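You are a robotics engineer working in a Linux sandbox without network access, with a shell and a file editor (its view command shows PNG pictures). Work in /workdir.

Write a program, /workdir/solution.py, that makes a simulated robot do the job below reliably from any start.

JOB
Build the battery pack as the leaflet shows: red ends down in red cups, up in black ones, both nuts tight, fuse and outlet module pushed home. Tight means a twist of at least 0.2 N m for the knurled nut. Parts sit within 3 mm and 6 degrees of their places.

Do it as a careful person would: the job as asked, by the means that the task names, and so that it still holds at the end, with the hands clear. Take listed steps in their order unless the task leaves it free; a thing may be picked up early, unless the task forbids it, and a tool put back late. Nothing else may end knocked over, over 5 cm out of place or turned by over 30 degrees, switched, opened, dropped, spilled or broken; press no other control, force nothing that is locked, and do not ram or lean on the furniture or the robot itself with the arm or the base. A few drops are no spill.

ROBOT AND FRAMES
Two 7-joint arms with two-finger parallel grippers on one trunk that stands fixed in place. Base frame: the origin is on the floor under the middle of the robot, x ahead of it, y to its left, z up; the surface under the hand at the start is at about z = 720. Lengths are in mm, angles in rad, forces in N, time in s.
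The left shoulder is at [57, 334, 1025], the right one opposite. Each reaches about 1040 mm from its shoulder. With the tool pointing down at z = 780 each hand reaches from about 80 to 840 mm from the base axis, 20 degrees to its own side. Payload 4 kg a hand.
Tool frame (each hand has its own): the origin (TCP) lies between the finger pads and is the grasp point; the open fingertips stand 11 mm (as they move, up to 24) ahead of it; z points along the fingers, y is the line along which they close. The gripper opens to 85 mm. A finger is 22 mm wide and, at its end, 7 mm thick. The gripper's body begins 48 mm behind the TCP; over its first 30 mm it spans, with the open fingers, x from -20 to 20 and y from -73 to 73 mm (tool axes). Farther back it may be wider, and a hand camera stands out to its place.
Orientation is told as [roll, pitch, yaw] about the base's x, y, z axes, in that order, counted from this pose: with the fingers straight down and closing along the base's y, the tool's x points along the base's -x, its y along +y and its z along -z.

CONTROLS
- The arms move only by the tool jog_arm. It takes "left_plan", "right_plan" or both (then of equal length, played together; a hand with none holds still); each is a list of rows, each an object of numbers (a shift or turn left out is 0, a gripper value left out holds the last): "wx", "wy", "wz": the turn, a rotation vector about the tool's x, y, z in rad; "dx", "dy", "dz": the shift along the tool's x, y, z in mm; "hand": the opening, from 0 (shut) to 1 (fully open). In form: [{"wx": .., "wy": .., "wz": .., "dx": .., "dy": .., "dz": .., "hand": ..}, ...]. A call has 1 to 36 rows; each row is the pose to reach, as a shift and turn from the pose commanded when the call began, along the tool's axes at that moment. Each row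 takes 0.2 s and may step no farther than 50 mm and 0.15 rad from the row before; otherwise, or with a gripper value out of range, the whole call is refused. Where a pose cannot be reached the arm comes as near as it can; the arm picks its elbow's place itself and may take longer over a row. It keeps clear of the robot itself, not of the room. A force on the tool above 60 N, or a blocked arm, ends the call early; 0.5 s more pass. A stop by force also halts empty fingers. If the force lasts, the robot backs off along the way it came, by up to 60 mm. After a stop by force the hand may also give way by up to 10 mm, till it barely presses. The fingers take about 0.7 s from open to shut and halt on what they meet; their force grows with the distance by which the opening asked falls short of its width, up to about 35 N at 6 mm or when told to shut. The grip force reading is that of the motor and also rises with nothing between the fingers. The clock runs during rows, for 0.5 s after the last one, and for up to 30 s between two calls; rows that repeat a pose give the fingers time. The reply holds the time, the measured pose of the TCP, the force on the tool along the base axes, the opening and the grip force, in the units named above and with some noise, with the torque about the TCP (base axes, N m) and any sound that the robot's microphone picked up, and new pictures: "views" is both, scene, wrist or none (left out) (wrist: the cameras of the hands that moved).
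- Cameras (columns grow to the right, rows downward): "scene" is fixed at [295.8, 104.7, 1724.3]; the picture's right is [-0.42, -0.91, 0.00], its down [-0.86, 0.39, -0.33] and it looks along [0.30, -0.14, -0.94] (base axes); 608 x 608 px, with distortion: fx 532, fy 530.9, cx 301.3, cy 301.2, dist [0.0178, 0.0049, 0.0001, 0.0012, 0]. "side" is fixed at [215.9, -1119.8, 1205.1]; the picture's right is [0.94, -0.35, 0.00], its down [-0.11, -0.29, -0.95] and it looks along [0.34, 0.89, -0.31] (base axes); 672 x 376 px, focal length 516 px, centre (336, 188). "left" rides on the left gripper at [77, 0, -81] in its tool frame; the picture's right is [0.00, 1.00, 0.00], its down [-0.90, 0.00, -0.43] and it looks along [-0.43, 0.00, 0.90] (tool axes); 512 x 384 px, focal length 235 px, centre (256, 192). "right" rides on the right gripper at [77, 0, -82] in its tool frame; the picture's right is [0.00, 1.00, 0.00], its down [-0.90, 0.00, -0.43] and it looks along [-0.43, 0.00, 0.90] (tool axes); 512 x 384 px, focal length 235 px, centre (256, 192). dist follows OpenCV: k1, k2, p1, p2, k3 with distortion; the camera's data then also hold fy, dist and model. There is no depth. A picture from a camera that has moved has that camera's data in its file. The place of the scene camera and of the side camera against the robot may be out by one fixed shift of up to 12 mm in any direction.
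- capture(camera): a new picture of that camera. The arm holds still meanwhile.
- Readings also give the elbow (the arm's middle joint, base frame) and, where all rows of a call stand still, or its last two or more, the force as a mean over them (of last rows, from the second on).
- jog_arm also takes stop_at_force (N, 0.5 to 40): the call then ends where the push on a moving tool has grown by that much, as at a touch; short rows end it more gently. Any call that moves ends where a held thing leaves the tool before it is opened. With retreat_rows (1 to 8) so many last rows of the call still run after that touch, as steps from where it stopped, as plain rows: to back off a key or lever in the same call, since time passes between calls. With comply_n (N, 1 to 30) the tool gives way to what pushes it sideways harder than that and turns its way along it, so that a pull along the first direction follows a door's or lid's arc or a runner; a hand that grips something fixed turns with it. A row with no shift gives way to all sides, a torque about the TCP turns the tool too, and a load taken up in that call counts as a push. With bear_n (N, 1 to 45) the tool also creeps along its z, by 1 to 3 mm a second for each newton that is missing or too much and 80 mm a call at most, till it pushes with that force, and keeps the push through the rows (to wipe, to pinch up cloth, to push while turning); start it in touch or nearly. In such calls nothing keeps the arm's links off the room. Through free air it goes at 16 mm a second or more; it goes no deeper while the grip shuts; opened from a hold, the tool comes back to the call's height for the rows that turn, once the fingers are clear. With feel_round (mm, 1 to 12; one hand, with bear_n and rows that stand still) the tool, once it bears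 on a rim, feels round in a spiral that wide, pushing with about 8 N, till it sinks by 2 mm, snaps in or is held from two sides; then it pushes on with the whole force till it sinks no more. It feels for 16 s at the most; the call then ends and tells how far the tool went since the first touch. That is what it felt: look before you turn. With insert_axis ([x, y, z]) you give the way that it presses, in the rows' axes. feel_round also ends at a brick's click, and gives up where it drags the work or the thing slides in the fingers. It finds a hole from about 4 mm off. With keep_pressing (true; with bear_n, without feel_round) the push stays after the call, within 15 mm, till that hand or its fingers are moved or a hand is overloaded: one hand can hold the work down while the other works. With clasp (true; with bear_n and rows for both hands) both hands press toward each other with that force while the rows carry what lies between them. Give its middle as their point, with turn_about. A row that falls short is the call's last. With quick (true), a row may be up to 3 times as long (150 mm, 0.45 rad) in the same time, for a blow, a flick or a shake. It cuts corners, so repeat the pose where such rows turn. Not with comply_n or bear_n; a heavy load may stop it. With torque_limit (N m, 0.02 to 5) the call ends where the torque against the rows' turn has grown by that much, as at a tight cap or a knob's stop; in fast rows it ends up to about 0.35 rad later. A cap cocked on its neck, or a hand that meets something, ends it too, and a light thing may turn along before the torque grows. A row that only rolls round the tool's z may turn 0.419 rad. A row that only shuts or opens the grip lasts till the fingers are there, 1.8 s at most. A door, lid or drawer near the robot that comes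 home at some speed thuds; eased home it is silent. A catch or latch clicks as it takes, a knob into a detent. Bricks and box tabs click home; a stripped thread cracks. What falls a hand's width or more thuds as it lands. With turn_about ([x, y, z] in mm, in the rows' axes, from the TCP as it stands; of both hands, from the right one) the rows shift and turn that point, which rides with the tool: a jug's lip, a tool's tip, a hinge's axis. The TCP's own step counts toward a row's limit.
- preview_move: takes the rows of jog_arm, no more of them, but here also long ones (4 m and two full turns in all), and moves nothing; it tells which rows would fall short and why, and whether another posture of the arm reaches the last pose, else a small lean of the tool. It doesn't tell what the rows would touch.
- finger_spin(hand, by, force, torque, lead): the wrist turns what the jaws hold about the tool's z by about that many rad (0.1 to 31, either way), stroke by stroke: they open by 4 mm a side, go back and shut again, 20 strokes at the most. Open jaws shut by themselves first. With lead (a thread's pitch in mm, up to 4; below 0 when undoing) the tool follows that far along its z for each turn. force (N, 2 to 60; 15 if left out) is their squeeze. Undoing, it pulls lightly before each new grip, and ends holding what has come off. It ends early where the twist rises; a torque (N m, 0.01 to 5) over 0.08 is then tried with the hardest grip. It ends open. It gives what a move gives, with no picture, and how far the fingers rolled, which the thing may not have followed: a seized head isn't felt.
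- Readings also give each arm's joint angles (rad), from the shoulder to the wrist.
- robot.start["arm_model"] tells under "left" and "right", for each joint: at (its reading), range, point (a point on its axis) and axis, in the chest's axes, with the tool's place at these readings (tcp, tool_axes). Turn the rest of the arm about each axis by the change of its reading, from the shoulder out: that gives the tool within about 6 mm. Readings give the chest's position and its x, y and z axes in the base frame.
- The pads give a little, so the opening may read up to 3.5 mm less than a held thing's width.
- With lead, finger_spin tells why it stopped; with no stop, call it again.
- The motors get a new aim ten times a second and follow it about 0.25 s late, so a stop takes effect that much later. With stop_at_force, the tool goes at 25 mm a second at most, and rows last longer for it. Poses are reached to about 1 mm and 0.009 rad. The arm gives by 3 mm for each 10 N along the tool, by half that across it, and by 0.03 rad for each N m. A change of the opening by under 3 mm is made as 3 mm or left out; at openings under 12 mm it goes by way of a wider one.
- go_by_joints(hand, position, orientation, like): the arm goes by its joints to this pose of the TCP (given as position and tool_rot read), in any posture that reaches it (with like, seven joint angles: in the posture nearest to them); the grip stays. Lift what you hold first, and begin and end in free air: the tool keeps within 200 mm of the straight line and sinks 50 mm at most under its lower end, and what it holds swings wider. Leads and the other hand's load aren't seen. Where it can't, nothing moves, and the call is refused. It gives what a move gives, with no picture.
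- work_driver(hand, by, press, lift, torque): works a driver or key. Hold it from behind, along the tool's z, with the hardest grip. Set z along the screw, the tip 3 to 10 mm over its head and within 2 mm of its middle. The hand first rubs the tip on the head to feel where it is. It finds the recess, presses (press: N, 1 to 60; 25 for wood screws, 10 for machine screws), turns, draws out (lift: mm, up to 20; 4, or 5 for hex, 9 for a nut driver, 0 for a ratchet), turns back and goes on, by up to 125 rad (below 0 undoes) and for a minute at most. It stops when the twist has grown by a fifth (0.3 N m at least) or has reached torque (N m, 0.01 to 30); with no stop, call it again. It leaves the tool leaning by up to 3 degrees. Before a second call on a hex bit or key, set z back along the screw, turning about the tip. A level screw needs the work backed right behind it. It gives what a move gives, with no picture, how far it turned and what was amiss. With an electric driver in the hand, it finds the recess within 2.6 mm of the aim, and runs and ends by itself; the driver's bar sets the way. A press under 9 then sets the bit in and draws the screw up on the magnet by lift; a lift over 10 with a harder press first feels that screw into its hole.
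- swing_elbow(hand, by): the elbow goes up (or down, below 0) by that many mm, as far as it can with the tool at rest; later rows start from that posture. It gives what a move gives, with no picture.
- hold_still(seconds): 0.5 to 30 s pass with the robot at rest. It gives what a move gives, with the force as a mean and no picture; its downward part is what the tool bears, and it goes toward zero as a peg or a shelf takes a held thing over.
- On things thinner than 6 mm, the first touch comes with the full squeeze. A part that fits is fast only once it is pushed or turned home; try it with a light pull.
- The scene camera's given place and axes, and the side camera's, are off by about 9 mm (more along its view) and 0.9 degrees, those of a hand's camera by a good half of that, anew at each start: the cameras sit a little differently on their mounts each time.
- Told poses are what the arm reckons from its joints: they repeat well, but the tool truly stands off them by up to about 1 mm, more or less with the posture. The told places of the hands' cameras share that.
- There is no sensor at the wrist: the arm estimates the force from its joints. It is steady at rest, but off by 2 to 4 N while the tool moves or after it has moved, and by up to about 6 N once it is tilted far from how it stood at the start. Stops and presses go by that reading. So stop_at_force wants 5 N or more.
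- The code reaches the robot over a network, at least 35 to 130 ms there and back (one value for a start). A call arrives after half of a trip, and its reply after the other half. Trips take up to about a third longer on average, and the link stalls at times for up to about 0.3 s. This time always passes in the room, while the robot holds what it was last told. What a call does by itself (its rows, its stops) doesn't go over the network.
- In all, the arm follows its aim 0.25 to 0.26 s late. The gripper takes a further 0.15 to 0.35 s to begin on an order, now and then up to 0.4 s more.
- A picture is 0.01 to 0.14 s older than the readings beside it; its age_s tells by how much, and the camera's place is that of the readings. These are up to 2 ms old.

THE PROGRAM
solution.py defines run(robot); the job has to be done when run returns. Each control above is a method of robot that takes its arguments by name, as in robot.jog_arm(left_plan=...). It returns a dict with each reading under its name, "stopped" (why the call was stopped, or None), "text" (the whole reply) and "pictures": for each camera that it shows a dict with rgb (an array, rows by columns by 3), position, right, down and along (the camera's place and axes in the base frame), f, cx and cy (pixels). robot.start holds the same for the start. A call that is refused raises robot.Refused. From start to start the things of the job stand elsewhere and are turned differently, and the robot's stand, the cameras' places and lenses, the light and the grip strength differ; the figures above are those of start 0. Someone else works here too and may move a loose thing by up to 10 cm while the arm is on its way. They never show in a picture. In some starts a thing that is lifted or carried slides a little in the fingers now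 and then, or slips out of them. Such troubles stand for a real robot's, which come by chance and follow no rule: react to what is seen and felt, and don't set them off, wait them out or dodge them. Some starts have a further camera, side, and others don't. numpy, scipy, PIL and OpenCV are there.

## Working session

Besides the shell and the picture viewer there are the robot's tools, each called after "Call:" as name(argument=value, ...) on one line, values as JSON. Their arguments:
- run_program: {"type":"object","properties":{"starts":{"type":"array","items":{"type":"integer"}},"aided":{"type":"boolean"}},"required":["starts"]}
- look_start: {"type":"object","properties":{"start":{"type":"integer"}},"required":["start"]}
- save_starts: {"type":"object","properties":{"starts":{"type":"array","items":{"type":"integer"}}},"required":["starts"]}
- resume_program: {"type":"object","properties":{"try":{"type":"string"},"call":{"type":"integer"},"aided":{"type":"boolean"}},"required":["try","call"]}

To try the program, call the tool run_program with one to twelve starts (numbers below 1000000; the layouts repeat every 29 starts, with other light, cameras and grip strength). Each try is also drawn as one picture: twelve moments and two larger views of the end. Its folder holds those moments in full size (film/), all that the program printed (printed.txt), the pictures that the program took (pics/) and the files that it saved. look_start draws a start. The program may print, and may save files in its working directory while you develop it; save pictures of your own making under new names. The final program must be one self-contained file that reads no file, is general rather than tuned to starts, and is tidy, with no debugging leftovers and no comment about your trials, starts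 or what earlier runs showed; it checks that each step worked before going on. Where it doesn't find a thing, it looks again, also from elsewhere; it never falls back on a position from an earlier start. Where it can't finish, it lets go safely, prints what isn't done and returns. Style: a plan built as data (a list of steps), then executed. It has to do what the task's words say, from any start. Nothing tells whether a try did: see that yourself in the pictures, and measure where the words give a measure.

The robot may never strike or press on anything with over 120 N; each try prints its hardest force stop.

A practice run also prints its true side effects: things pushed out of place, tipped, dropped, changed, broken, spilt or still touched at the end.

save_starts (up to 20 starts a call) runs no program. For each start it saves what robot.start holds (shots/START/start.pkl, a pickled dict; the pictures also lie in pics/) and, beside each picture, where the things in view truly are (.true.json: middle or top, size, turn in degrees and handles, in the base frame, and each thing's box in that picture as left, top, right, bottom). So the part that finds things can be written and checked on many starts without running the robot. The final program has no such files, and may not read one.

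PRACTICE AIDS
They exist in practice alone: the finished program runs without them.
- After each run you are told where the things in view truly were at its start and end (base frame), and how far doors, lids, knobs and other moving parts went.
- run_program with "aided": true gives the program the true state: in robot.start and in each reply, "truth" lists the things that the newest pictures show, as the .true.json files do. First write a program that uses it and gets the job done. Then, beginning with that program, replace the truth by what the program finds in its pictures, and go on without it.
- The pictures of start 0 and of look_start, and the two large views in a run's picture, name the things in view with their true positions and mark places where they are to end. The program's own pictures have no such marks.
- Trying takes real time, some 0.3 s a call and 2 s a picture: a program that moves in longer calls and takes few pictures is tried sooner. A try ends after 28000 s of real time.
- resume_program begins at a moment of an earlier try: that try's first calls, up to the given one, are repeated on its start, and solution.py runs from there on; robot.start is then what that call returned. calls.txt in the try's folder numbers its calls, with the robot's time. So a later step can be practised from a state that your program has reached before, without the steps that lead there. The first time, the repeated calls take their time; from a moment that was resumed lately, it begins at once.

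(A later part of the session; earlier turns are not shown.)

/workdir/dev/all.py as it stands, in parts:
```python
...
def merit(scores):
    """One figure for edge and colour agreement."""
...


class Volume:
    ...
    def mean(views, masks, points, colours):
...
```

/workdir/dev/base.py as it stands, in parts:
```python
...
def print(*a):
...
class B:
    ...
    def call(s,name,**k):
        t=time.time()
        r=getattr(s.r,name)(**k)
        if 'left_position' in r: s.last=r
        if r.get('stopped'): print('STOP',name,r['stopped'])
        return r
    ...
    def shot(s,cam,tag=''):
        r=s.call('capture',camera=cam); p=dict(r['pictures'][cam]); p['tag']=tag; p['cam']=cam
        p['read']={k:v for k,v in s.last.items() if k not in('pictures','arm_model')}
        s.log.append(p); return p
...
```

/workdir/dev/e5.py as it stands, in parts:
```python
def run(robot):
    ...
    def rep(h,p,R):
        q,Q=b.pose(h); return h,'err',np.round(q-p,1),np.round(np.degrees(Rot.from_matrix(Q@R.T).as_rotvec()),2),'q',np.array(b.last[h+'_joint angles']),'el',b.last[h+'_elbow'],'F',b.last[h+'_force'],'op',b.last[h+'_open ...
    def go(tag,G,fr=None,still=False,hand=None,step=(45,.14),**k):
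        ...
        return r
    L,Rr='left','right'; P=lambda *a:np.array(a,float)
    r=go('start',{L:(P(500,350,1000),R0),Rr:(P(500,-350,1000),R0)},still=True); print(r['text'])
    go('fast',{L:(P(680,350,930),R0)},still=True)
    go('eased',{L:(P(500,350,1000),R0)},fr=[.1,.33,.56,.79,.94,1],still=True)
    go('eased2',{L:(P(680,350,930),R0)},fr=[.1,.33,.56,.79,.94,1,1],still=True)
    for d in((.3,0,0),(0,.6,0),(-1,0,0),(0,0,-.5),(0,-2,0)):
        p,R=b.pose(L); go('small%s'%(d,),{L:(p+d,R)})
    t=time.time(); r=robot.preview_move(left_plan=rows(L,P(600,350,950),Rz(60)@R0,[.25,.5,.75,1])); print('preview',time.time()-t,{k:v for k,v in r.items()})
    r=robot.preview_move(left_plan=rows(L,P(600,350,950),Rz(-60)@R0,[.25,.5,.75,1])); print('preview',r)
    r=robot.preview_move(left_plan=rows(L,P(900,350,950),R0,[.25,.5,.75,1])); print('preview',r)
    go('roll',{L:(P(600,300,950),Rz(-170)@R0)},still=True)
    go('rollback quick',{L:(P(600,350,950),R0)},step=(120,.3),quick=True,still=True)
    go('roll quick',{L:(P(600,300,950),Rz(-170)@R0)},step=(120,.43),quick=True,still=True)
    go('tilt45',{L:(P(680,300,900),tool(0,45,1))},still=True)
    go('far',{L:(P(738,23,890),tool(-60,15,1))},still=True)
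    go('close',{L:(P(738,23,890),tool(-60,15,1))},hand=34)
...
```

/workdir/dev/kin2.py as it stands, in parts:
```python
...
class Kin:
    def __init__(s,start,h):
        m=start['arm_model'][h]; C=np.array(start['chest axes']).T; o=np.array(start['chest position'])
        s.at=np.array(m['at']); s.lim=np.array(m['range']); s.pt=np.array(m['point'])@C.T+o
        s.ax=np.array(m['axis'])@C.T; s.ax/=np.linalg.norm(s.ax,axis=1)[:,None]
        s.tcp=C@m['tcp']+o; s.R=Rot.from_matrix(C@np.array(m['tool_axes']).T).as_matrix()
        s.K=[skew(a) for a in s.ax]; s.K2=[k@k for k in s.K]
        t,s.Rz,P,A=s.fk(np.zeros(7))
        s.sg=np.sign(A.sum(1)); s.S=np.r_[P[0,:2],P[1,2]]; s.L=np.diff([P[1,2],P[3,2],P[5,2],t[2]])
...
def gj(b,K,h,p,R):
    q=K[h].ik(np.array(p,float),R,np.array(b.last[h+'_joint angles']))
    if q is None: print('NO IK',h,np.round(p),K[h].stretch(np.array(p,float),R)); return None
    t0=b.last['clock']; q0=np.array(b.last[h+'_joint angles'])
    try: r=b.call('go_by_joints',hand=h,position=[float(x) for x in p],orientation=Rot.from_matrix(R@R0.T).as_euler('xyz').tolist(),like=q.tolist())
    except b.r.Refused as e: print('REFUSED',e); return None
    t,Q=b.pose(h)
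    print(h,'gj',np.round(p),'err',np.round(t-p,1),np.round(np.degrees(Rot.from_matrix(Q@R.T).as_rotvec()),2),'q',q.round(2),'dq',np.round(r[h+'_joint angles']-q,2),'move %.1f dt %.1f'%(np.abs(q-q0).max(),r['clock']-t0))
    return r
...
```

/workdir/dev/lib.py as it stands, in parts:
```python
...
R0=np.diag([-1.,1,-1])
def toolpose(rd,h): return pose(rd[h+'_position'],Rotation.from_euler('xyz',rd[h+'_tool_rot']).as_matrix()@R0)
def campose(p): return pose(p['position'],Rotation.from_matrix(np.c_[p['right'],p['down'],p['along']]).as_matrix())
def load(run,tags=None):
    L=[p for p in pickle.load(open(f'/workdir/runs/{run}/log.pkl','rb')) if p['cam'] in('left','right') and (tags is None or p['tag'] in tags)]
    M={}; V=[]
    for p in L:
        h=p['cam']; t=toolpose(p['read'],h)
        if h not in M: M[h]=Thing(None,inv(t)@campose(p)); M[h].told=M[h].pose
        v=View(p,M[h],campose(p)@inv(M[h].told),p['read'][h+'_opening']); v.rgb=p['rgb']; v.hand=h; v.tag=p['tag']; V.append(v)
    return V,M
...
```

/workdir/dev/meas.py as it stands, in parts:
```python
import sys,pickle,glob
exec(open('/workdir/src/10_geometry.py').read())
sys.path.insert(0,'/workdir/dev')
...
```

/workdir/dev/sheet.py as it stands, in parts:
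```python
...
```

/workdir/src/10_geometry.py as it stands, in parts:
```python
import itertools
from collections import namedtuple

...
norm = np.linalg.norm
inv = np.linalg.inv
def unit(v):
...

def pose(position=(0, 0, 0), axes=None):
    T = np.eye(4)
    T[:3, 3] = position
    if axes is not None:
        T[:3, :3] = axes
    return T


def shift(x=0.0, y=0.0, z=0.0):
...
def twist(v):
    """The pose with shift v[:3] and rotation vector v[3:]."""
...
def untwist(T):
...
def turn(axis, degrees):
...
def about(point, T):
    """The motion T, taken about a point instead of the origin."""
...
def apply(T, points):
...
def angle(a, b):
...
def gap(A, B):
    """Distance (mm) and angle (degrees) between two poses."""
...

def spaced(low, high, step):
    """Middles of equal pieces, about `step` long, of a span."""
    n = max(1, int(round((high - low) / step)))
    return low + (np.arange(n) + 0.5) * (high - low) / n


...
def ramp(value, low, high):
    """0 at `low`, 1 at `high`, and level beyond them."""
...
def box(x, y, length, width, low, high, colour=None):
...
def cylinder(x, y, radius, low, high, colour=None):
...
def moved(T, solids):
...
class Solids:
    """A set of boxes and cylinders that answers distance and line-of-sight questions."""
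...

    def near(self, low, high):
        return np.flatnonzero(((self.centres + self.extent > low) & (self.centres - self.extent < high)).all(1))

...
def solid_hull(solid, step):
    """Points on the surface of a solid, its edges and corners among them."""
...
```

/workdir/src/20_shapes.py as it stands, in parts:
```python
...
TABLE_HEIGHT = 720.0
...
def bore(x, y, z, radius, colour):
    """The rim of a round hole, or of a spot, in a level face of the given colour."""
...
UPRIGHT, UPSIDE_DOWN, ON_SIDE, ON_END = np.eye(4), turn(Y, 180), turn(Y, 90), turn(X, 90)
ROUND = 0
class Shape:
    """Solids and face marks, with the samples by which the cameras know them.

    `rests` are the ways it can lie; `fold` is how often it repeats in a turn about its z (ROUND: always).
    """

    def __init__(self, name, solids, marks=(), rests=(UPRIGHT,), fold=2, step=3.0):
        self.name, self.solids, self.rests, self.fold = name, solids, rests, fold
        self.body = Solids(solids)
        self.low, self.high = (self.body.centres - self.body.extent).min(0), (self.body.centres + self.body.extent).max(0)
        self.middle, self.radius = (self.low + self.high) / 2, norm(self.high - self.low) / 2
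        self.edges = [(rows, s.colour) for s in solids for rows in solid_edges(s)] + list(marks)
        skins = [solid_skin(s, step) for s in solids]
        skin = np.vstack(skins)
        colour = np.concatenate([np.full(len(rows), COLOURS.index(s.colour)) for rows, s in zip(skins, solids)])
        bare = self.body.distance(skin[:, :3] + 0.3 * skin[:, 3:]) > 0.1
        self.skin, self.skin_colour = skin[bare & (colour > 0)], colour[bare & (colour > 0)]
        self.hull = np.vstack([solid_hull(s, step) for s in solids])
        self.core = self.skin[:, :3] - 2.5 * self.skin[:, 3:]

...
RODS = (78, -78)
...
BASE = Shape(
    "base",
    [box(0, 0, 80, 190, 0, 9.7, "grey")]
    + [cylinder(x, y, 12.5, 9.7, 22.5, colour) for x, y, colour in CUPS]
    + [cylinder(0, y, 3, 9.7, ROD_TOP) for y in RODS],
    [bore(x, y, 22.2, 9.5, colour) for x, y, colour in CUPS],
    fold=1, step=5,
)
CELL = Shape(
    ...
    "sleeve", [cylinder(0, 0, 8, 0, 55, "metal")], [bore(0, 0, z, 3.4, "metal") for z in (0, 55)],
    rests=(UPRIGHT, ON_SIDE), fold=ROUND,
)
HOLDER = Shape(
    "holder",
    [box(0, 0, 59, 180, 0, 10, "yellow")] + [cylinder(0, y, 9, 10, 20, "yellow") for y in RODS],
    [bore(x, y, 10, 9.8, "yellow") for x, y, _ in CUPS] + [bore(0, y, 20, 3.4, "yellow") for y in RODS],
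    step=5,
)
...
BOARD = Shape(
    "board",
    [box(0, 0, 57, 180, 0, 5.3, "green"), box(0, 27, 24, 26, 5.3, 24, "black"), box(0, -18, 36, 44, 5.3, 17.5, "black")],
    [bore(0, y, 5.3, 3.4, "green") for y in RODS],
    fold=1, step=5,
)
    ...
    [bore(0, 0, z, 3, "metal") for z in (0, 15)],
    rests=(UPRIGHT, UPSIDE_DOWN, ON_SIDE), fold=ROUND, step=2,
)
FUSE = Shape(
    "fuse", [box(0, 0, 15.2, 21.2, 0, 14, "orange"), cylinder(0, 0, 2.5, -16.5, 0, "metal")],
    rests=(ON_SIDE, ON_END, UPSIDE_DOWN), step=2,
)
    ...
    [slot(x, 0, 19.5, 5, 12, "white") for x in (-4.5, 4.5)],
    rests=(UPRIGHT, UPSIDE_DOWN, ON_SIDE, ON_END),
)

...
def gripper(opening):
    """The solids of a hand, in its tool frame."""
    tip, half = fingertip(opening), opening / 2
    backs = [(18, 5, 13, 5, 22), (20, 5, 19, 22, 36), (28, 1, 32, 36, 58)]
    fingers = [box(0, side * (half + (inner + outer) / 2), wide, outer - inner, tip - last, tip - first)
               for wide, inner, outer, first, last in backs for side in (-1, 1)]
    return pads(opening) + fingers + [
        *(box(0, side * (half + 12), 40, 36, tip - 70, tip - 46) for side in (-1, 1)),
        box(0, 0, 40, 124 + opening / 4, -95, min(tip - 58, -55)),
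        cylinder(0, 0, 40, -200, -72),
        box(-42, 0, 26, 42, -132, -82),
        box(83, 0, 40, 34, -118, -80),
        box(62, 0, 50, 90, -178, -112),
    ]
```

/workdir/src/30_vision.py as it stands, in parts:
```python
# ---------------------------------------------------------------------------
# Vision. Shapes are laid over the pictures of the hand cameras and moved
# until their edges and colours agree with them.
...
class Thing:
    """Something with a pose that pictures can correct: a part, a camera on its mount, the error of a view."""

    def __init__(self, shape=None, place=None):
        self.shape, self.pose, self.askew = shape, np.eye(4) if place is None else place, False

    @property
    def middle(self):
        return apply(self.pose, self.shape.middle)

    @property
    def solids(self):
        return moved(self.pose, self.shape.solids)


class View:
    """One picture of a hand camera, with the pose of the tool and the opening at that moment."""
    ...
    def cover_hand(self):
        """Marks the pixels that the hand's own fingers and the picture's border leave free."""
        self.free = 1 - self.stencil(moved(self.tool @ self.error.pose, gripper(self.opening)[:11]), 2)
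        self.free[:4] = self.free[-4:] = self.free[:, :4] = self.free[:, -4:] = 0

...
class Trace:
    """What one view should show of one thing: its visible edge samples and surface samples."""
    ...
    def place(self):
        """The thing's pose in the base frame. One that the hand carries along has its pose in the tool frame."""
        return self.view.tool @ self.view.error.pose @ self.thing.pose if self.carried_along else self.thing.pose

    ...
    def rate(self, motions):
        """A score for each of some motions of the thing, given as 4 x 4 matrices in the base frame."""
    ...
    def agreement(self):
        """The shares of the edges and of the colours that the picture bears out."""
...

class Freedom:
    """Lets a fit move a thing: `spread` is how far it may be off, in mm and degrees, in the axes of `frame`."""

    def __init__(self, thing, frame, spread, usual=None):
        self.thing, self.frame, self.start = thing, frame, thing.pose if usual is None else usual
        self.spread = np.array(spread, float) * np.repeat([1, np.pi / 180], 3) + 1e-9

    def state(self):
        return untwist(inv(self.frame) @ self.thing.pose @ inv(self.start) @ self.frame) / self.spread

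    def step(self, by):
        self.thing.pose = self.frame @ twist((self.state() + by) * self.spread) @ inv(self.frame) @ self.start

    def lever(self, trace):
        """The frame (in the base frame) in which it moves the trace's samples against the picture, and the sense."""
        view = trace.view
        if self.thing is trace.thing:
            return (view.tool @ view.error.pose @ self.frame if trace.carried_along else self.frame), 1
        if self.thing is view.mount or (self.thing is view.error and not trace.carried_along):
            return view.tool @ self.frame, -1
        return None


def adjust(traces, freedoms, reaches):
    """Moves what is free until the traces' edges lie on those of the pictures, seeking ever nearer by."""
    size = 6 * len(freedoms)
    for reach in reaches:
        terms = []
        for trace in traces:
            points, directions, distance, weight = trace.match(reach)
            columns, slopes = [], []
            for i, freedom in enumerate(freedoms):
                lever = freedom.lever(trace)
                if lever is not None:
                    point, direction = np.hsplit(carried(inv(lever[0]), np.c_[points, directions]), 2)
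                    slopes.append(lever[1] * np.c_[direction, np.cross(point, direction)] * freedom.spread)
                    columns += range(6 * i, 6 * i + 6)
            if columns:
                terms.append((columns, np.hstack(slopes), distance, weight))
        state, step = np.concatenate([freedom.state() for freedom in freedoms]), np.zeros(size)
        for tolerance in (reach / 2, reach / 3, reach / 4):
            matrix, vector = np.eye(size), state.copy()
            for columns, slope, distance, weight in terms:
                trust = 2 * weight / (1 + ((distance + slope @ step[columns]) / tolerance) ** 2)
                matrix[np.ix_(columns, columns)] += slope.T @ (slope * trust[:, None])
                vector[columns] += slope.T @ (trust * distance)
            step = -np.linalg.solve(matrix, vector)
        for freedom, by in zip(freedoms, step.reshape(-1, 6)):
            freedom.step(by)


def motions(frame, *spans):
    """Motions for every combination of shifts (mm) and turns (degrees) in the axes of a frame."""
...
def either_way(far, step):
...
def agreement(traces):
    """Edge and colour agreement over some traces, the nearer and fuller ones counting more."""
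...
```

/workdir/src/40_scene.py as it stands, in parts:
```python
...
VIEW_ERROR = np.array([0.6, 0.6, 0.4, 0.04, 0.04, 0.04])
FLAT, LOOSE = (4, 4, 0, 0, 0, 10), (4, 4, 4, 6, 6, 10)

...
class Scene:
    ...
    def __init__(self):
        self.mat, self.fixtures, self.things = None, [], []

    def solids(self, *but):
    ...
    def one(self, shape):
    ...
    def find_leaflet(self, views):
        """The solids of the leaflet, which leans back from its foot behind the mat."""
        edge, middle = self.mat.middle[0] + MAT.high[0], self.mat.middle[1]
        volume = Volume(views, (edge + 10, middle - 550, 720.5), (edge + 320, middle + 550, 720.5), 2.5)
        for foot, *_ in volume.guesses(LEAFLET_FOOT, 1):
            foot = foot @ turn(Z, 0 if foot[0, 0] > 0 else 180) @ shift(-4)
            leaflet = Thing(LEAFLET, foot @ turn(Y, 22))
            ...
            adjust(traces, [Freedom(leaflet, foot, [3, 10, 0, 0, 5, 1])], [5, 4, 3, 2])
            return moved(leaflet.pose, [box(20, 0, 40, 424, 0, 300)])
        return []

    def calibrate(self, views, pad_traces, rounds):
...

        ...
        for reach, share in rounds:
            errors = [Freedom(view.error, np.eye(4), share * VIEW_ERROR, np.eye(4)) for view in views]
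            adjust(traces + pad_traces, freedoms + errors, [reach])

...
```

View /workdir/v/s.png

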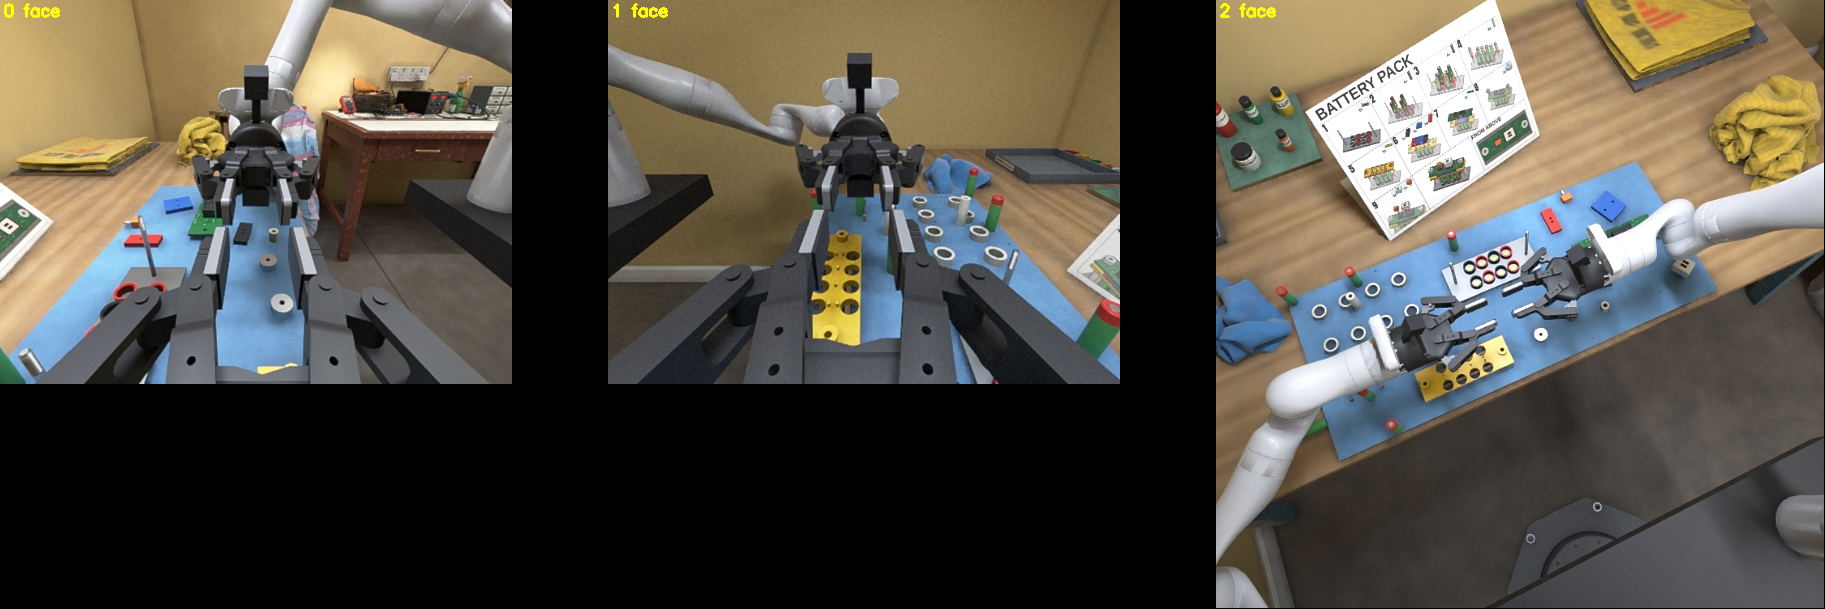

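```bash
cd /workdir; python - <<'EOF'
p='src/30_vision.py'; s=open(p).read()
a=s.index("class Freedom:"); b=s.index("def adjust(")
s=s[:a]+'''class Freedom:
    """Lets a fit move some things as one: `spread` is how far they may be off (mm, degrees) in the axes of `frame`.

    `off` is the motion by which they have been moved already.
    """

    def __init__(self, things, frame, spread, off=np.eye(4)):
        self.things, self.frame = things, frame
        self.spread = np.array(spread, float) * np.repeat([1, np.pi / 180], 3) + 1e-9
        self.state = untwist(off) / self.spread

    def step(self, by):
        self.state = self.state + by
        for thing in self.things:
            thing.pose = self.frame @ twist(by * self.spread) @ inv(self.frame) @ thing.pose

    def lever(self, trace):
        """The frame (in the base frame) in which it moves the trace's samples against the picture, and the sense."""
        view = trace.view
        if trace.thing in self.things:
            return (view.hand @ self.frame if trace.carried_along else self.frame), 1
        if view.mount in self.things or (view.error in self.things and not trace.carried_along):
            return view.tool @ self.frame, -1
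        return None


'''+s[b:]
s=s.replace("np.concatenate([freedom.state() for freedom in freedoms])","np.concatenate([freedom.state for freedom in freedoms])")
s=s.replace('''    @property
    def frame(self):
        return self.tool @ self.error.pose @ self.mount.pose
''','''    @property
    def hand(self):
        """Where the tool truly was."""
        return self.tool @ self.error.pose

    @property
    def frame(self):
        return self.hand @ self.mount.pose
''')
s=s.replace("moved(self.tool @ self.error.pose, gripper","moved(self.hand, gripper")
s=s.replace("return self.view.tool @ self.view.error.pose @ self.thing.pose if","return self.view.hand @ self.thing.pose if")
open(p,'w').write(s)
import re
p='src/40_scene.py'; s=open(p).read()
s=re.sub(r"Freedom\((mount|thing|mat|leaflet), ",r"Freedom([\1], ",s)
s=s.replace("Freedom(view.error, np.eye(4), share * VIEW_ERROR, np.eye(4))","Freedom([view.error], np.eye(4), share * VIEW_ERROR, view.error.pose)")
s=s.replace("return moved(leaflet.pose, [box(20, 0, 40, 424, 0, 300)])","return moved(leaflet.pose, [box(10, 0, 20, 424, z, z + 12) for z in range(0, 300, 12)])")
s=s.replace('''        self.mat, self.fixtures, self.things = None, [], []
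''','''        self.mat, self.fixtures, self.things, self.pack = None, [], [], []
''')
s+='''        self.pack = [self.one(BASE)]
        for thing in (self.one(HOLDER), self.one(BOARD)):
            self.fixtures += moved(shift(z=-8) @ thing.pose, [box(0, 0, 50, 140, 0, 7.5)])

    def follow(self, view, things, spread, others=(), load=None, slack=None):
        """Corrects the pose of some things, as one, from a new view. Returns its merit.

        `others` are further solids in the way; `load` is what the hand holds, within the freedom `slack`.
        """
        def traces():
            hiding = list(others) + (moved(view.hand @ load.pose, load.shape.solids) if load else [])
            made = [Trace(view, thing, Solids(self.solids(thing) + hiding)) for thing in things]
            return [trace for trace in made if len(trace.rows) >= 10]

        frame, seen = pose(np.mean([thing.middle for thing in things], 0)), traces()
        if not seen:
            return 0.0
        near, swing = either_way(6, 1.5), either_way(2, 1) * 40 / max(thing.shape.radius for thing in things)
        trials = motions(frame, near, near, [0], [0], [0], swing)
        scores = sum(len(trace.rows) * trace.rate(trials) for trace in seen)
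        if scores.max() > 1.15 * scores[len(scores) // 2]:
            for thing in things:
                thing.pose = trials[scores.argmax()] @ thing.pose
            seen = traces()
        freedoms = [Freedom([view.error], np.eye(4), VIEW_ERROR), Freedom(things, frame, spread)]
        freedoms += [Freedom([thing], pose(thing.middle), PLAY) for thing in things[1:]]
        carried_traces = [Trace(view, load, Solids(self.solids() + list(others)), True)] if load else []
        adjust(seen + carried_traces, freedoms + [slack] * bool(load), [3, 2, 1.5, 1.5])
        return merit(np.average([trace.agreement() for trace in seen], 0, [len(trace.rows) for trace in seen]))

    def gone(self, view):
        """The loose things that a view should show well, and does not."""
        for thing in self.things:
            local = apply(inv(view.frame), thing.middle)
            if thing not in self.pack and norm(local) < 330 and local[2] > 0.7 * norm(local):
                trace = Trace(view, thing, Solids(self.solids(thing)))
                if trace.share > 0.7 and trace.agreement()[1] < 0.25 and merit(trace.agreement()) < 0.12:
                    yield thing
'''
s=s.replace("FLAT, LOOSE = (4, 4, 0, 0, 0, 10), (4, 4, 4, 6, 6, 10)","FLAT, LOOSE, PLAY = (4, 4, 0, 0, 0, 10), (4, 4, 4, 6, 6, 10), (0.25, 0.25, 0.1, 0.1, 0.1, 0.15)")
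open(p,'w').write(s)
p='src/20_shapes.py'; s=open(p).read()
s=s.replace('''    `rests` are the ways it can lie; `fold` is how often it repeats in a turn about its z (ROUND: always).
''','''    `rests` are the ways it can lie; `fold` is how often it repeats in a turn about its z (ROUND: always);
    `reversible`: it may be turned end over end; `handle` are the solids by which it is held (all, if left out).
''')
s=s.replace('''fold=2, step=3.0):
        self.name, self.solids, self.rests, self.fold = name, solids, rests, fold
        self.body = Solids(solids)
        self.low, self.high = (self.body.centres - self.body.extent).min(0), (self.body.centres + self.body.extent).max(0)
''','''fold=2, step=3.0, reversible=False, handle=None):
        self.name, self.solids, self.rests, self.fold = name, solids, rests, fold
        self.body, self.handle = Solids(solids), Solids(solids if handle is None else [solids[handle]])
        self.low, self.high = self.body.bounds()
''')
s=s.replace('''        self.edges = [(rows, s.colour)''','''        self.twins = np.array([about(self.middle, way) @ turn(Z, yaw) for way in (UPRIGHT, UPSIDE_DOWN)[:1 + reversible]
                               for yaw in np.arange(0, 360, 15 if fold == ROUND else 360 / fold)])
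        self.edges = [(rows, s.colour)''')
s=s.replace("`handle` are the solids by which it is held (all, if left out)","`handle` tells by which solid it is held, if not by all")
s=s.replace("    rests=(UPRIGHT, ON_SIDE), fold=ROUND,\n","    rests=(UPRIGHT, ON_SIDE), fold=ROUND, reversible=True,\n")
s=s.replace('''for y in RODS],
    step=5,
)
RED''','''for y in RODS],
    step=5, handle=0,
)
RED''')
s=s.replace('''[bore(0, y, 5.3, 3.4, "green") for y in RODS],
    fold=1, step=5,''','''[bore(0, y, 5.3, 3.4, "green") for y in RODS],
    fold=1, step=5, handle=2,''')
s=s.replace("fold=ROUND, step=2,\n","fold=ROUND, step=2, handle=1,\n")
s=s.replace("rests=(ON_SIDE, ON_END, UPSIDE_DOWN), step=2,","rests=(ON_SIDE, ON_END, UPSIDE_DOWN), step=2, handle=0,")
s=s.replace("rests=(UPRIGHT, UPSIDE_DOWN, ON_SIDE, ON_END),\n","rests=(UPRIGHT, UPSIDE_DOWN, ON_SIDE, ON_END), handle=0,\n")
s=s.replace('''[box(0, 0, 59, 180, 0, 10, "yellow")] + [cylinder(0, y, 9, 10, 20, "yellow") for y in RODS],''','''[box(0, 0, 59, 180, 0, 10, "yellow")] + [cylinder(0, y, 9, 10, 20, "yellow") for y in RODS]
    + [cylinder(x, y, 1.5, 10, 24) for x, y in PINS],''')
s=s.replace("HOLDER = Shape(","PINS = ((4.5, 40.5), (-4.5, 40.5), (0, 13.5), (0, -13.5), (4.5, -40.5), (-4.5, -40.5))\nHOLDER = Shape(")
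s=s.replace("        cylinder(0, 0, 40, -200, -72),\n","        cylinder(0, 0, 40, -200, -72),\n        cylinder(0, 0, 48, -355, -200),\n")
open(p,'w').write(s)
p='src/10_geometry.py'; s=open(p).read()
s=s.replace("import itertools\n","import functools\nimport itertools\n")
s=s.replace('''    def near(self, low, high):''','''    def bounds(self):
        return (self.centres - self.extent).min(0), (self.centres + self.extent).max(0)

    def near(self, low, high):''')
s=s.replace('''def spaced(low''','''def aligning(a, b):
    """The least turn that takes direction a to direction b."""
    axis = np.cross(a, b)
    return turn(axis if norm(axis) > 1e-6 else np.cross(a, [0.3, 0.5, 0.8]), angle(a, b))


def between(A, B, shares, extra=0):
    """Poses on the way from A to B: z swings the shortest way, and the roll about it takes `extra` more turns."""
    relative = inv(A) @ B
    swing = aligning(Z, relative[:3, 2])
    rolled = inv(swing) @ relative
    swing, roll = untwist(swing)[3:], np.degrees(np.arctan2(rolled[1, 0], rolled[0, 0])) + 360 * extra
    return np.array([A @ twist(share * np.r_[relative[:3, 3], swing]) @ turn(Z, share * roll) for share in shares])


def spaced(low''')
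open(p,'w').write(s)
EOF
cat > src/45_relief.py <<'EOF'


# ---------------------------------------------------------------------------
# Room for the hand: the scene as a map of heights.
# ---------------------------------------------------------------------------

@functools.cache
def hand_points(opening):
    """Points on the fingers and on the rest of a hand, in its tool frame."""
    solids = gripper(opening)
    fingers = [solid_hull(solid, 6) for solid in solids[:2]] + [solid_hull(solid, 10) for solid in solids[2:6]]
    return np.vstack(fingers), np.vstack([solid_hull(solid, 15 if i < 5 else 24) for i, solid in enumerate(solids[6:])])


class Relief:
    """The heights of some solids over the table, on a grid of 1 mm."""

    LOW, SIZE = np.array([360, -780]), (800, 1560)

    def __init__(self, solids):
        self.layers, hulls = {}, [solid_hull(solid, 4 if solid.round else 1000) for solid in solids]
        self.patches = sorted(
            ((float(hull[:, 2].max()), cv2.convexHull((8 * (hull[:, :2] - self.LOW)[:, ::-1]).round().astype(np.int32)))
             for hull in hulls), key=lambda patch: patch[0])

    def heights(self, points, margin):
        """The greatest height within `margin` of each point."""
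        if margin not in self.layers:
            layer = self.layers[margin] = np.full(self.SIZE, TABLE_HEIGHT, np.float32)
            for top, outline in self.patches:
                cv2.fillConvexPoly(layer, outline, top, shift=3)
                if margin:
                    cv2.polylines(layer, [outline], True, top, 2 * margin, shift=3)
        x, y = (np.clip(points[..., i] - (self.LOW[i] - 0.5), 0, self.SIZE[i] - 1).astype(np.int32) for i in (0, 1))
        return self.layers[margin][x, y]

    def excess(self, poses, points, margin):
        """How far each pose would have to rise for the points that it carries to clear the relief by `margin` sideways."""
        rises = [np.zeros(0)]
        for start in range(0, len(poses), 300):
            some = poses[start:start + 300].astype(np.float32)
            world = points.astype(np.float32) @ some[:, :3, :3].transpose(0, 2, 1) + some[:, None, :3, 3]
            rises.append((self.heights(world, margin) - world[..., 2]).max(1))
        return np.concatenate(rises)

    def crowding(self, tools, width):
        """What it costs to stand at each tool pose and shut on, or open from, that width: infinite without room."""
        shut, ajar, wide = (hand_points(round(width + more)) for more in (0, 6, 12))
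        costs = np.zeros(len(tools))
        for points, margin, gap_below, price in (
            (ajar[0], 1, 1.0, np.inf), (shut[0], 0, 1.0, np.inf), (wide[1], 6, 5, np.inf),
            (ajar[0], 3, 0.5, 1.0), (wide[0], 4, 0.5, 0.7), (wide[1], 16, 12, 0.7),
        ):
            live = np.flatnonzero(np.isfinite(costs))
            costs[live[self.excess(tools[live], points, margin) > -gap_below]] += price
        return costs

    def slack(self, tool, width, most):
        """How much wider than a width the fingers can open there."""
        roomy = (more for more in range(most, 6, -2) if self.excess(tool[None], hand_points(round(width + more))[0], 3)[0] < 0)
        return next(roomy, 6)
EOF
cat > src/50_arms.py <<'EOF'


# ---------------------------------------------------------------------------
# The arms, and moving them.
# ---------------------------------------------------------------------------

DOWN = turn(Y, 180)
FULL_OPENING = 85.0
REACH = 729.0
ROW_SHIFT, ROW_TURN = 65.0, 13.0
HAND_BALLS = np.array([[0, 0, 5, 30], [0, 0, -50, 70], [0, 0, -120, 60], [80, 0, -120, 50], [0, 0, -210, 55], [0, 0, -300, 55]])


class Trouble(Exception):
    """A move or a check went wrong; the step may be tried again."""


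def facing(heading, tilt):
    """A tool that leans from straight down toward a heading, with its camera on that side."""
    return turn(Z, heading) @ turn(Y, -tilt) @ DOWN @ turn(Z, 180)


def camera_pose(picture):
    axes = np.c_[picture["right"], picture["down"], picture["along"]]
    return pose(picture["position"], Rotation.from_matrix(axes).as_matrix())


def signed_angle(a, b, axis):
    return np.arctan2((np.cross(a, b) * axis).sum(-1), (a * b).sum(-1))


class Arm:
    """One arm: its build, its readings, the pose that it was last told, and what it holds."""

    def __init__(self, name, start):
        self.name, self.side = name, 1 if name == "left" else -1
        self.error, self.load, self.width = np.eye(4), None, None
        self.read(start)
        self.aim = self.told
        self.told_mount = inv(self.told) @ camera_pose(start["pictures"][name])
        self.mount = Thing(None, self.told_mount)
        model, straight, points = start["arm_model"][name], np.eye(4), []
        for at, point, axis in zip(model["at"], model["point"], model["axis"]):
            points.append(apply(straight, point))
            straight = straight @ about(point, turn(axis, -np.degrees(at)))
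        chest = pose(start["chest position"], np.transpose(start["chest axes"]))
        self.shoulder = apply(chest, np.r_[points[0][:2], points[1][2]])
        self.upper, self.fore, self.hand = np.diff([p[2] for p in points[1::2] + [apply(straight, model["tcp"])]])

    def read(self, reply):
        axes = Rotation.from_euler("xyz", reply[self.name + "_tool_rot"]).as_matrix()
        self.told = pose(reply[self.name + "_position"], axes) @ DOWN
        self.opening, self.force = reply[self.name + "_opening"], np.array(reply[self.name + "_force"])
        self.joints, self.elbow = np.array(reply[self.name + "_joint angles"]), np.array(reply[self.name + "_elbow"])

    @property
    def tool(self):
        """Where the tool truly stands, going by the last look."""
        return self.told @ self.error

    @property
    def target(self):
        """Where the tool is truly held to."""
        return self.aim @ self.error

    def spans(self, tools):
        """From the shoulder to the wrist, for some tool poses."""
        return tools[..., :3, 3] - self.hand * tools[..., :3, 2] - self.shoulder

    def swivel(self):
        """How far the elbow has swung from its highest place, in degrees."""
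        out = unit(self.spans(self.told))
        return angle(np.cross(out, Z), np.cross(out, self.elbow - self.shoulder))

    def posture(self, tools):
        """With the elbow up: the wrist's distance, its bend, and the turns of the joints before and after the bend."""
        span = self.spans(tools)
        distance, out = norm(span, axis=-1), unit(span)
        along = (self.upper ** 2 - self.fore ** 2 + distance[..., None] ** 2) / (2 * distance[..., None])
        hinge = unit(np.cross(Z, out))
        forearm = unit(span - along * out - np.sqrt(np.maximum(self.upper ** 2 - along ** 2, 0)) * np.cross(out, hinge))
        pointing = tools[..., :3, 2]
        bend = unit(np.cross(forearm, pointing))
        bend *= np.where((bend * hinge).sum(-1, keepdims=True) < -0.5, -1, 1)
        return (distance, np.arccos(np.clip((forearm * pointing).sum(-1), -1, 1)),
                signed_angle(hinge, bend, forearm), signed_angle(-bend, tools[..., :3, 1], pointing))

    def strain(self, tools):
        """What it costs to take each tool pose: infinite where the arm cannot."""
        distance, bend, _, roll = self.posture(tools)
        roll = np.abs(roll)
        cost = ramp(distance, 685, REACH) ** 2 + 0.1 * roll + 1.5 * ramp(roll, 1.9, 2.7) + 2 * ramp(bend, 1.7, 2.0)
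        return np.where((distance < REACH) & (distance > 320) & (roll < 2.75) & (bend < 2.0), cost, np.inf)

    def within_reach(self, tool):
        """The tool pose, leant about its TCP as far as the arm needs it."""
        inward = self.shoulder - tool[:3, 3]
        most = (inward @ inward + self.hand ** 2 - REACH ** 2) / (2 * norm(inward) * self.hand)
        lean = angle(-tool[:3, 2], inward) - np.degrees(np.arccos(np.clip(most, -1, 1)))
        return about(tool[:3, 3], turn(np.cross(-tool[:3, 2], inward), max(lean, 0))) @ tool

    def windings(self, goal):
        """The extra turns with which the tool can roll to a pose, the one that suits the last joint first."""
        def last_joint(extra):
            _, _, before, after = self.posture(between(self.target, goal, np.linspace(0, 1, 25), extra))
            total = np.unwrap(before + after)
            return abs(self.side * (self.joints[4] + self.joints[6]) + total[-1] - total[0] - before[-1])

        return sorted((0, 1, -1), key=last_joint)[:2]

    def bulk(self, opening):
        """Points on the hand and its load, in the tool frame."""
        load = [apply(self.load.pose, self.load.shape.hull[::3])] if self.load else []
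        return np.vstack([*hand_points(2 * round(opening / 2)), *load])

    def looking_at(self, point, distance, attitude):
        """The pose of a tool in that attitude whose camera looks at a point from that distance."""
        return self.within_reach(pose(point - apply(attitude @ self.told_mount, distance * Z)) @ attitude)

    @property
    def rest(self):
        return shift(480, self.side * 430, 960) @ facing(-self.side * 20, 0)


def stretch(A, B, most_shift, most_turn=6.0, extra=0):
    """Row poses from A to B."""
    fine = between(A, B, np.linspace(0, 1, 5), extra)
    distance, degrees = np.sum([gap(a, b) for a, b in zip(fine, fine[1:])], 0)
    count = max(1, int(np.ceil(max(distance / most_shift, degrees / most_turn))))
    return list(between(A, B, np.arange(1, count + 1) / count, extra))


def nearest_approach(paths):
    """How near two hands come on paths of equal length."""
    a, b = (np.array([apply(tool, HAND_BALLS[:, :3]) for tool in path]) for path in paths)
    return (norm(a[:, :, None] - b[:, None], axis=-1) - HAND_BALLS[:, 3] - HAND_BALLS[:, 3:]).min()


class Body:
    """Both arms, and all calls to the robot."""

    def __init__(self, robot):
        self.robot, self.arms = robot, [Arm(name, robot.start) for name in ("left", "right")]

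    def other(self, arm):
        return self.arms[arm is self.arms[0]]

    def call(self, control, **arguments):
        try:
            reply = getattr(self.robot, control)(**arguments)
        except self.robot.Refused as refusal:
            raise Trouble(f"{control} was refused: {refusal}") from None
        if "left_position" in reply:
            for arm in self.arms:
                arm.read(reply)
        return reply

    def work(self, arm, control, **arguments):
        """Calls a control that moves an arm to a pose of its own choosing."""
        reply = self.call(control, hand=arm.name, **arguments)
        arm.aim = arm.told
        return reply

    @staticmethod
    def rows(arm, path, openings=()):
        rows, before = [], np.zeros(3)
        for tool, opening in itertools.zip_longest(path, openings):
            move = untwist(inv(arm.aim) @ tool @ inv(arm.error))
            move[3:] = before = min((move[3:], move[3:] - 2 * np.pi * unit(move[3:])), key=lambda w: norm(w - before))
            rows.append(dict(zip(("dx", "dy", "dz", "wx", "wy", "wz"), move.tolist())))
            if opening is not None:
                rows[-1]["hand"] = float(np.clip(opening / FULL_OPENING, 0, 1))
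        return rows

    def play(self, paths, openings=None, **options):
        """Moves the arms through row poses. With options, the caller expects a touch; else a stop is trouble."""
        free, openings = not set(options) - {"quick"}, openings or {}
        while True:
            plans = {arm: self.rows(arm, path, openings.get(arm, ())) for arm, path in paths.items()}
            turned = np.max([[norm([row["wx"], row["wy"], row["wz"]]) for row in plan] for plan in plans.values()], 0)
            count = int(min([36, len(turned), *np.flatnonzero(turned > 3.6)]))
            reply = self.call("jog_arm", **{arm.name + "_plan": plan[:count] for arm, plan in plans.items()}, **options)
            for arm, path in paths.items():
                wanted = path[count - 1] @ inv(arm.error)
                reached = not reply["stopped"] and max(gap(wanted, arm.told)) < 3 and not options.get("bear_n")
                arm.aim = between(wanted, arm.told, [0.4 if free else 0])[0] if reached else arm.told
            if any(arm.load and arm.opening < arm.width - 5.5 for arm in self.arms):
                raise Trouble("the part slipped out of the fingers")
            if free and reply["stopped"]:
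                raise Trouble(reply["stopped"])
            if reply["stopped"] or count == len(turned):
                return reply
            paths = {arm: path[count:] for arm, path in paths.items()}
            openings = {arm: values[count:] for arm, values in openings.items()}

    def glide(self, arm, goal, step=30.0, **options):
        """A short, straight move."""
        return self.play({arm: stretch(arm.target, goal, step)}, **options)

    def grip(self, arm, opening):
        self.call("jog_arm", **{arm.name + "_plan": [{"hand": float(np.clip(opening / FULL_OPENING, 0, 1))}]})

    def look(self, arm):
        picture = self.call("capture", camera=arm.name)["pictures"][arm.name]
        arm.told = camera_pose(picture) @ inv(arm.told_mount)
        return View(picture, arm.mount, arm.told, arm.opening)

    @staticmethod
    def course(arm, goal, opening, relief, extra):
        """Row poses and openings that take a hand up, over all that is in the way, and down to a pose."""
        start, opening = arm.target, arm.opening if opening is None else opening
        over = between(start, goal, np.linspace(0, 1, 31), extra)
        rises = relief.excess(over, arm.bulk(max(opening, arm.opening)), 16) + 16
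        level = (over[:, 2, 3] + rises)[rises > 0].max(initial=0)
        first, last = (shift(z=max(level - tool[2, 3], 0)) @ tool for tool in (start, goal))
        up = stretch(start, first, 40) if first[2, 3] > start[2, 3] else []
        if up and gap(start, up[0])[0] > 15:
            up.insert(0, shift(z=8) @ start)
        down = stretch(last, goal, 40) if last[2, 3] > goal[2, 3] else []
        path = up + stretch(first, last, ROW_SHIFT, ROW_TURN, extra) + down
        openings = [None] * len(up) + [None if arm.load else opening] * (len(path) - len(up))
        return [arm.within_reach(tool) for tool in path], openings, len(up)

    def travel(self, goals, relief):
        """Takes hands to poses in free air; `goals` has a pose and an opening for each. An idle hand makes way."""
        goals = dict(goals)
        arm, other = next(iter(goals)), self.other(next(iter(goals)))
        if other not in goals:
            path = between(arm.target, goals[arm][0], np.linspace(0, 1, 9))
            if nearest_approach([path, [other.target] * 9]) < 130:
                goals[other] = other.rest, None
        for each in goals:
            if each.swivel() > 45:
                self.work(each, "swing_elbow", by=300)
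        for extras in itertools.product(*(each.windings(goal) for each, (goal, _) in goals.items())):
            courses = {each: self.course(each, *goals[each], relief, extra) for each, extra in zip(goals, extras)}
            paths, openings = self.timed(courses)
            thinned = {each: path[::-1][::1 + len(path) // 37][::-1] for each, path in paths.items()}
            preview = self.call("preview_move", **{each.name + "_plan": self.rows(each, thinned[each]) for each in paths})
            if "fall short" not in preview["text"]:
                self.play(paths, openings, quick=True)
                break
        else:
            for each in reversed(goals):
                self.detour(each, *goals[each], relief)
        for each, (goal, opening) in goals.items():
            if max(gap(each.tool, each.within_reach(goal))) > 6:
                raise Trouble(f"the {each.name} hand did not get there")
            if opening is not None and abs(each.opening - opening) > 3:
                self.grip(each, opening)

    @staticmethod
    def timed(courses):
        """Paths and openings of equal length, in which the first hand waits for as long as the other is in its way."""
        for wait in range(0, 40, 2):
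            waits = dict(zip(courses, (wait, 0)))
            length = max(waits[arm] + len(path) for arm, (path, _, _) in courses.items())
            paths = {arm: ([arm.target] * waits[arm] + path + path[-1:] * length)[:length]
                     for arm, (path, _, _) in courses.items()}
            if len(paths) == 1 or nearest_approach(paths.values()) > min(
                    40, *(nearest_approach([[path[i]] for path in paths.values()]) - 10 for i in (0, -1))):
                break
        return paths, {arm: ([None] * waits[arm] + values + [None] * length)[:length]
                       for arm, (_, values, _) in courses.items()}

    def detour(self, arm, goal, opening, relief):
        """Goes to a pose by the joints, well above everything, where rows cannot get there."""
        level = max(relief.excess(tool[None], arm.bulk(FULL_OPENING), 120)[0] + tool[2, 3] for tool in (arm.target, goal))
        first, last = (arm.within_reach(shift(z=np.clip(level + 70 - tool[2, 3], 0, 170)) @ tool) for tool in (arm.target, goal))
        self.play({arm: [arm.within_reach(tool) for tool in stretch(arm.target, shift(z=first[2, 3] - arm.target[2, 3]) @ arm.target, 30)]})
        self.work(arm, "go_by_joints", position=last[:3, 3].tolist(), like=arm.joint_angles(last),
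                  orientation=Rotation.from_matrix((last @ DOWN)[:3, :3]).as_euler("xyz").tolist())
        if opening is not None:
            self.grip(arm, opening)
        self.glide(arm, arm.within_reach(goal))
EOF
cd dev; cat > t13.py <<'EOF'
from lib import *
st=pickle.load(open('/workdir/shots/0/start.pkl','rb')); A={h:Arm(h,st) for h in('left','right')}
for a in A.values(): print(a.shoulder,a.upper,a.fore,a.hand,a.swivel(),a.joints,a.posture(a.told))
for p in pickle.load(open('/workdir/runs/006_start0/log.pkl','rb'))+pickle.load(open('/workdir/runs/007_start0/log.pkl','rb')):
    if p['cam'] in A:
        a=A[p['cam']]; a.read(p['read']); print(a.name,'%.0f'%a.swivel(),a.joints,np.array(a.posture(a.told))*[1,1,a.side,a.side],a.spans(a.told))
EOF
python t13.py
```

```text
[  60.23  329.98 1024.6 ] 420.7809531486544 314.34538898015916 309.50108127640647 29.912551020016032 [-0.61  0.47 -1.09  1.61  0.42  1.32  2.6 ] (np.float64(508.4017750748303), np.float64(1.2368030983324143), np.float64(-0.001847524237102158), np.float64(3.0218561278594627))
[  59.97 -330.02 1024.6 ] 420.729781161971 314.4158841450253 309.5000839495915 36.07143208766231 [-0.38  0.57 -1.09  1.43  0.51  1.44  2.44] (np.float64(553.3407859829136), np.float64(1.3264640838138857), np.float64(-0.0005160368505962447), np.float64(-2.888421187902863))
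right 50 [-0.7   0.83 -1.2   1.45  0.78  1.39  2.62] [549.92   1.14   0.    -3.04] [495.54 -48.74 233.4 ]
right 52 [-0.29  0.89 -1.2   1.38  0.86  1.33  2.68] [566.43   1.07  -0.02  -2.98] [499.72 143.06 225.08]
right 2 [-0.13  0.89  0.    0.87 -0.21  1.41 -1.4 ] [667.79   1.41  -0.21  -1.4 ] [629.15 -82.29 208.16]
right 12 [ 0.04  0.67 -0.27  1.32  0.1   0.74  0.16] [582.07   0.75  -0.15   0.33] [532.78 101.41 211.33]
right 2 [-0.12  0.64 -0.01  1.34 -0.07  0.72  0.16] [579.46   0.72  -0.07   0.16] [536.26 -59.66 211.28]
right 1 [ 0.08  0.34  0.01  1.89  0.04  0.56 -0.11] [438.6    0.55   0.05  -0.12] [387.65  30.41 202.9 ]
left 31 [-0.38  0.67 -0.83  1.45  0.51  1.24  2.63] [549.06   1.14  -0.     3.05] [494.87 -49.16 232.7 ]
left 41 [ 0.02  0.84 -0.92  1.22  0.69  1.29  2.68] [600.06   1.14   0.     3.13] [ 500.31 -242.77  225.43]
left 0 [ 0.04  0.87  0.04  0.91 -0.25  1.37 -1.53] [662.44   1.36  -0.22  -1.55] [628.83 -15.95 207.71]
left 12 [ 0.23  0.73 -0.25  1.21  0.21  0.79 -0.07] [606.06   0.78  -0.04   0.09] [ 531.01 -202.05  210.98]
left 2 [ 0.07  0.64  0.    1.35  0.05  0.72 -0.1 ] [577.52   0.72   0.05  -0.11] [536.08 -41.31 210.81]
left 1 [ 0.33  0.38  0.01  1.83  0.19  0.6  -0.46] [457.33   0.61   0.2   -0.47] [ 388.36 -130.96  202.92]
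left 114 [-0.63  2.02 -1.76  1.5   0.61  0.79  1.37] [535.01   1.58  -1.54   2.71] [ 520.26   16.63 -123.65]
right 21 [-0.24  1.22 -0.35  1.52 -1.32  1.32  2.67] [535.53   1.58  -1.54   2.71] [ 520.7   -16.57 -124.06]
```

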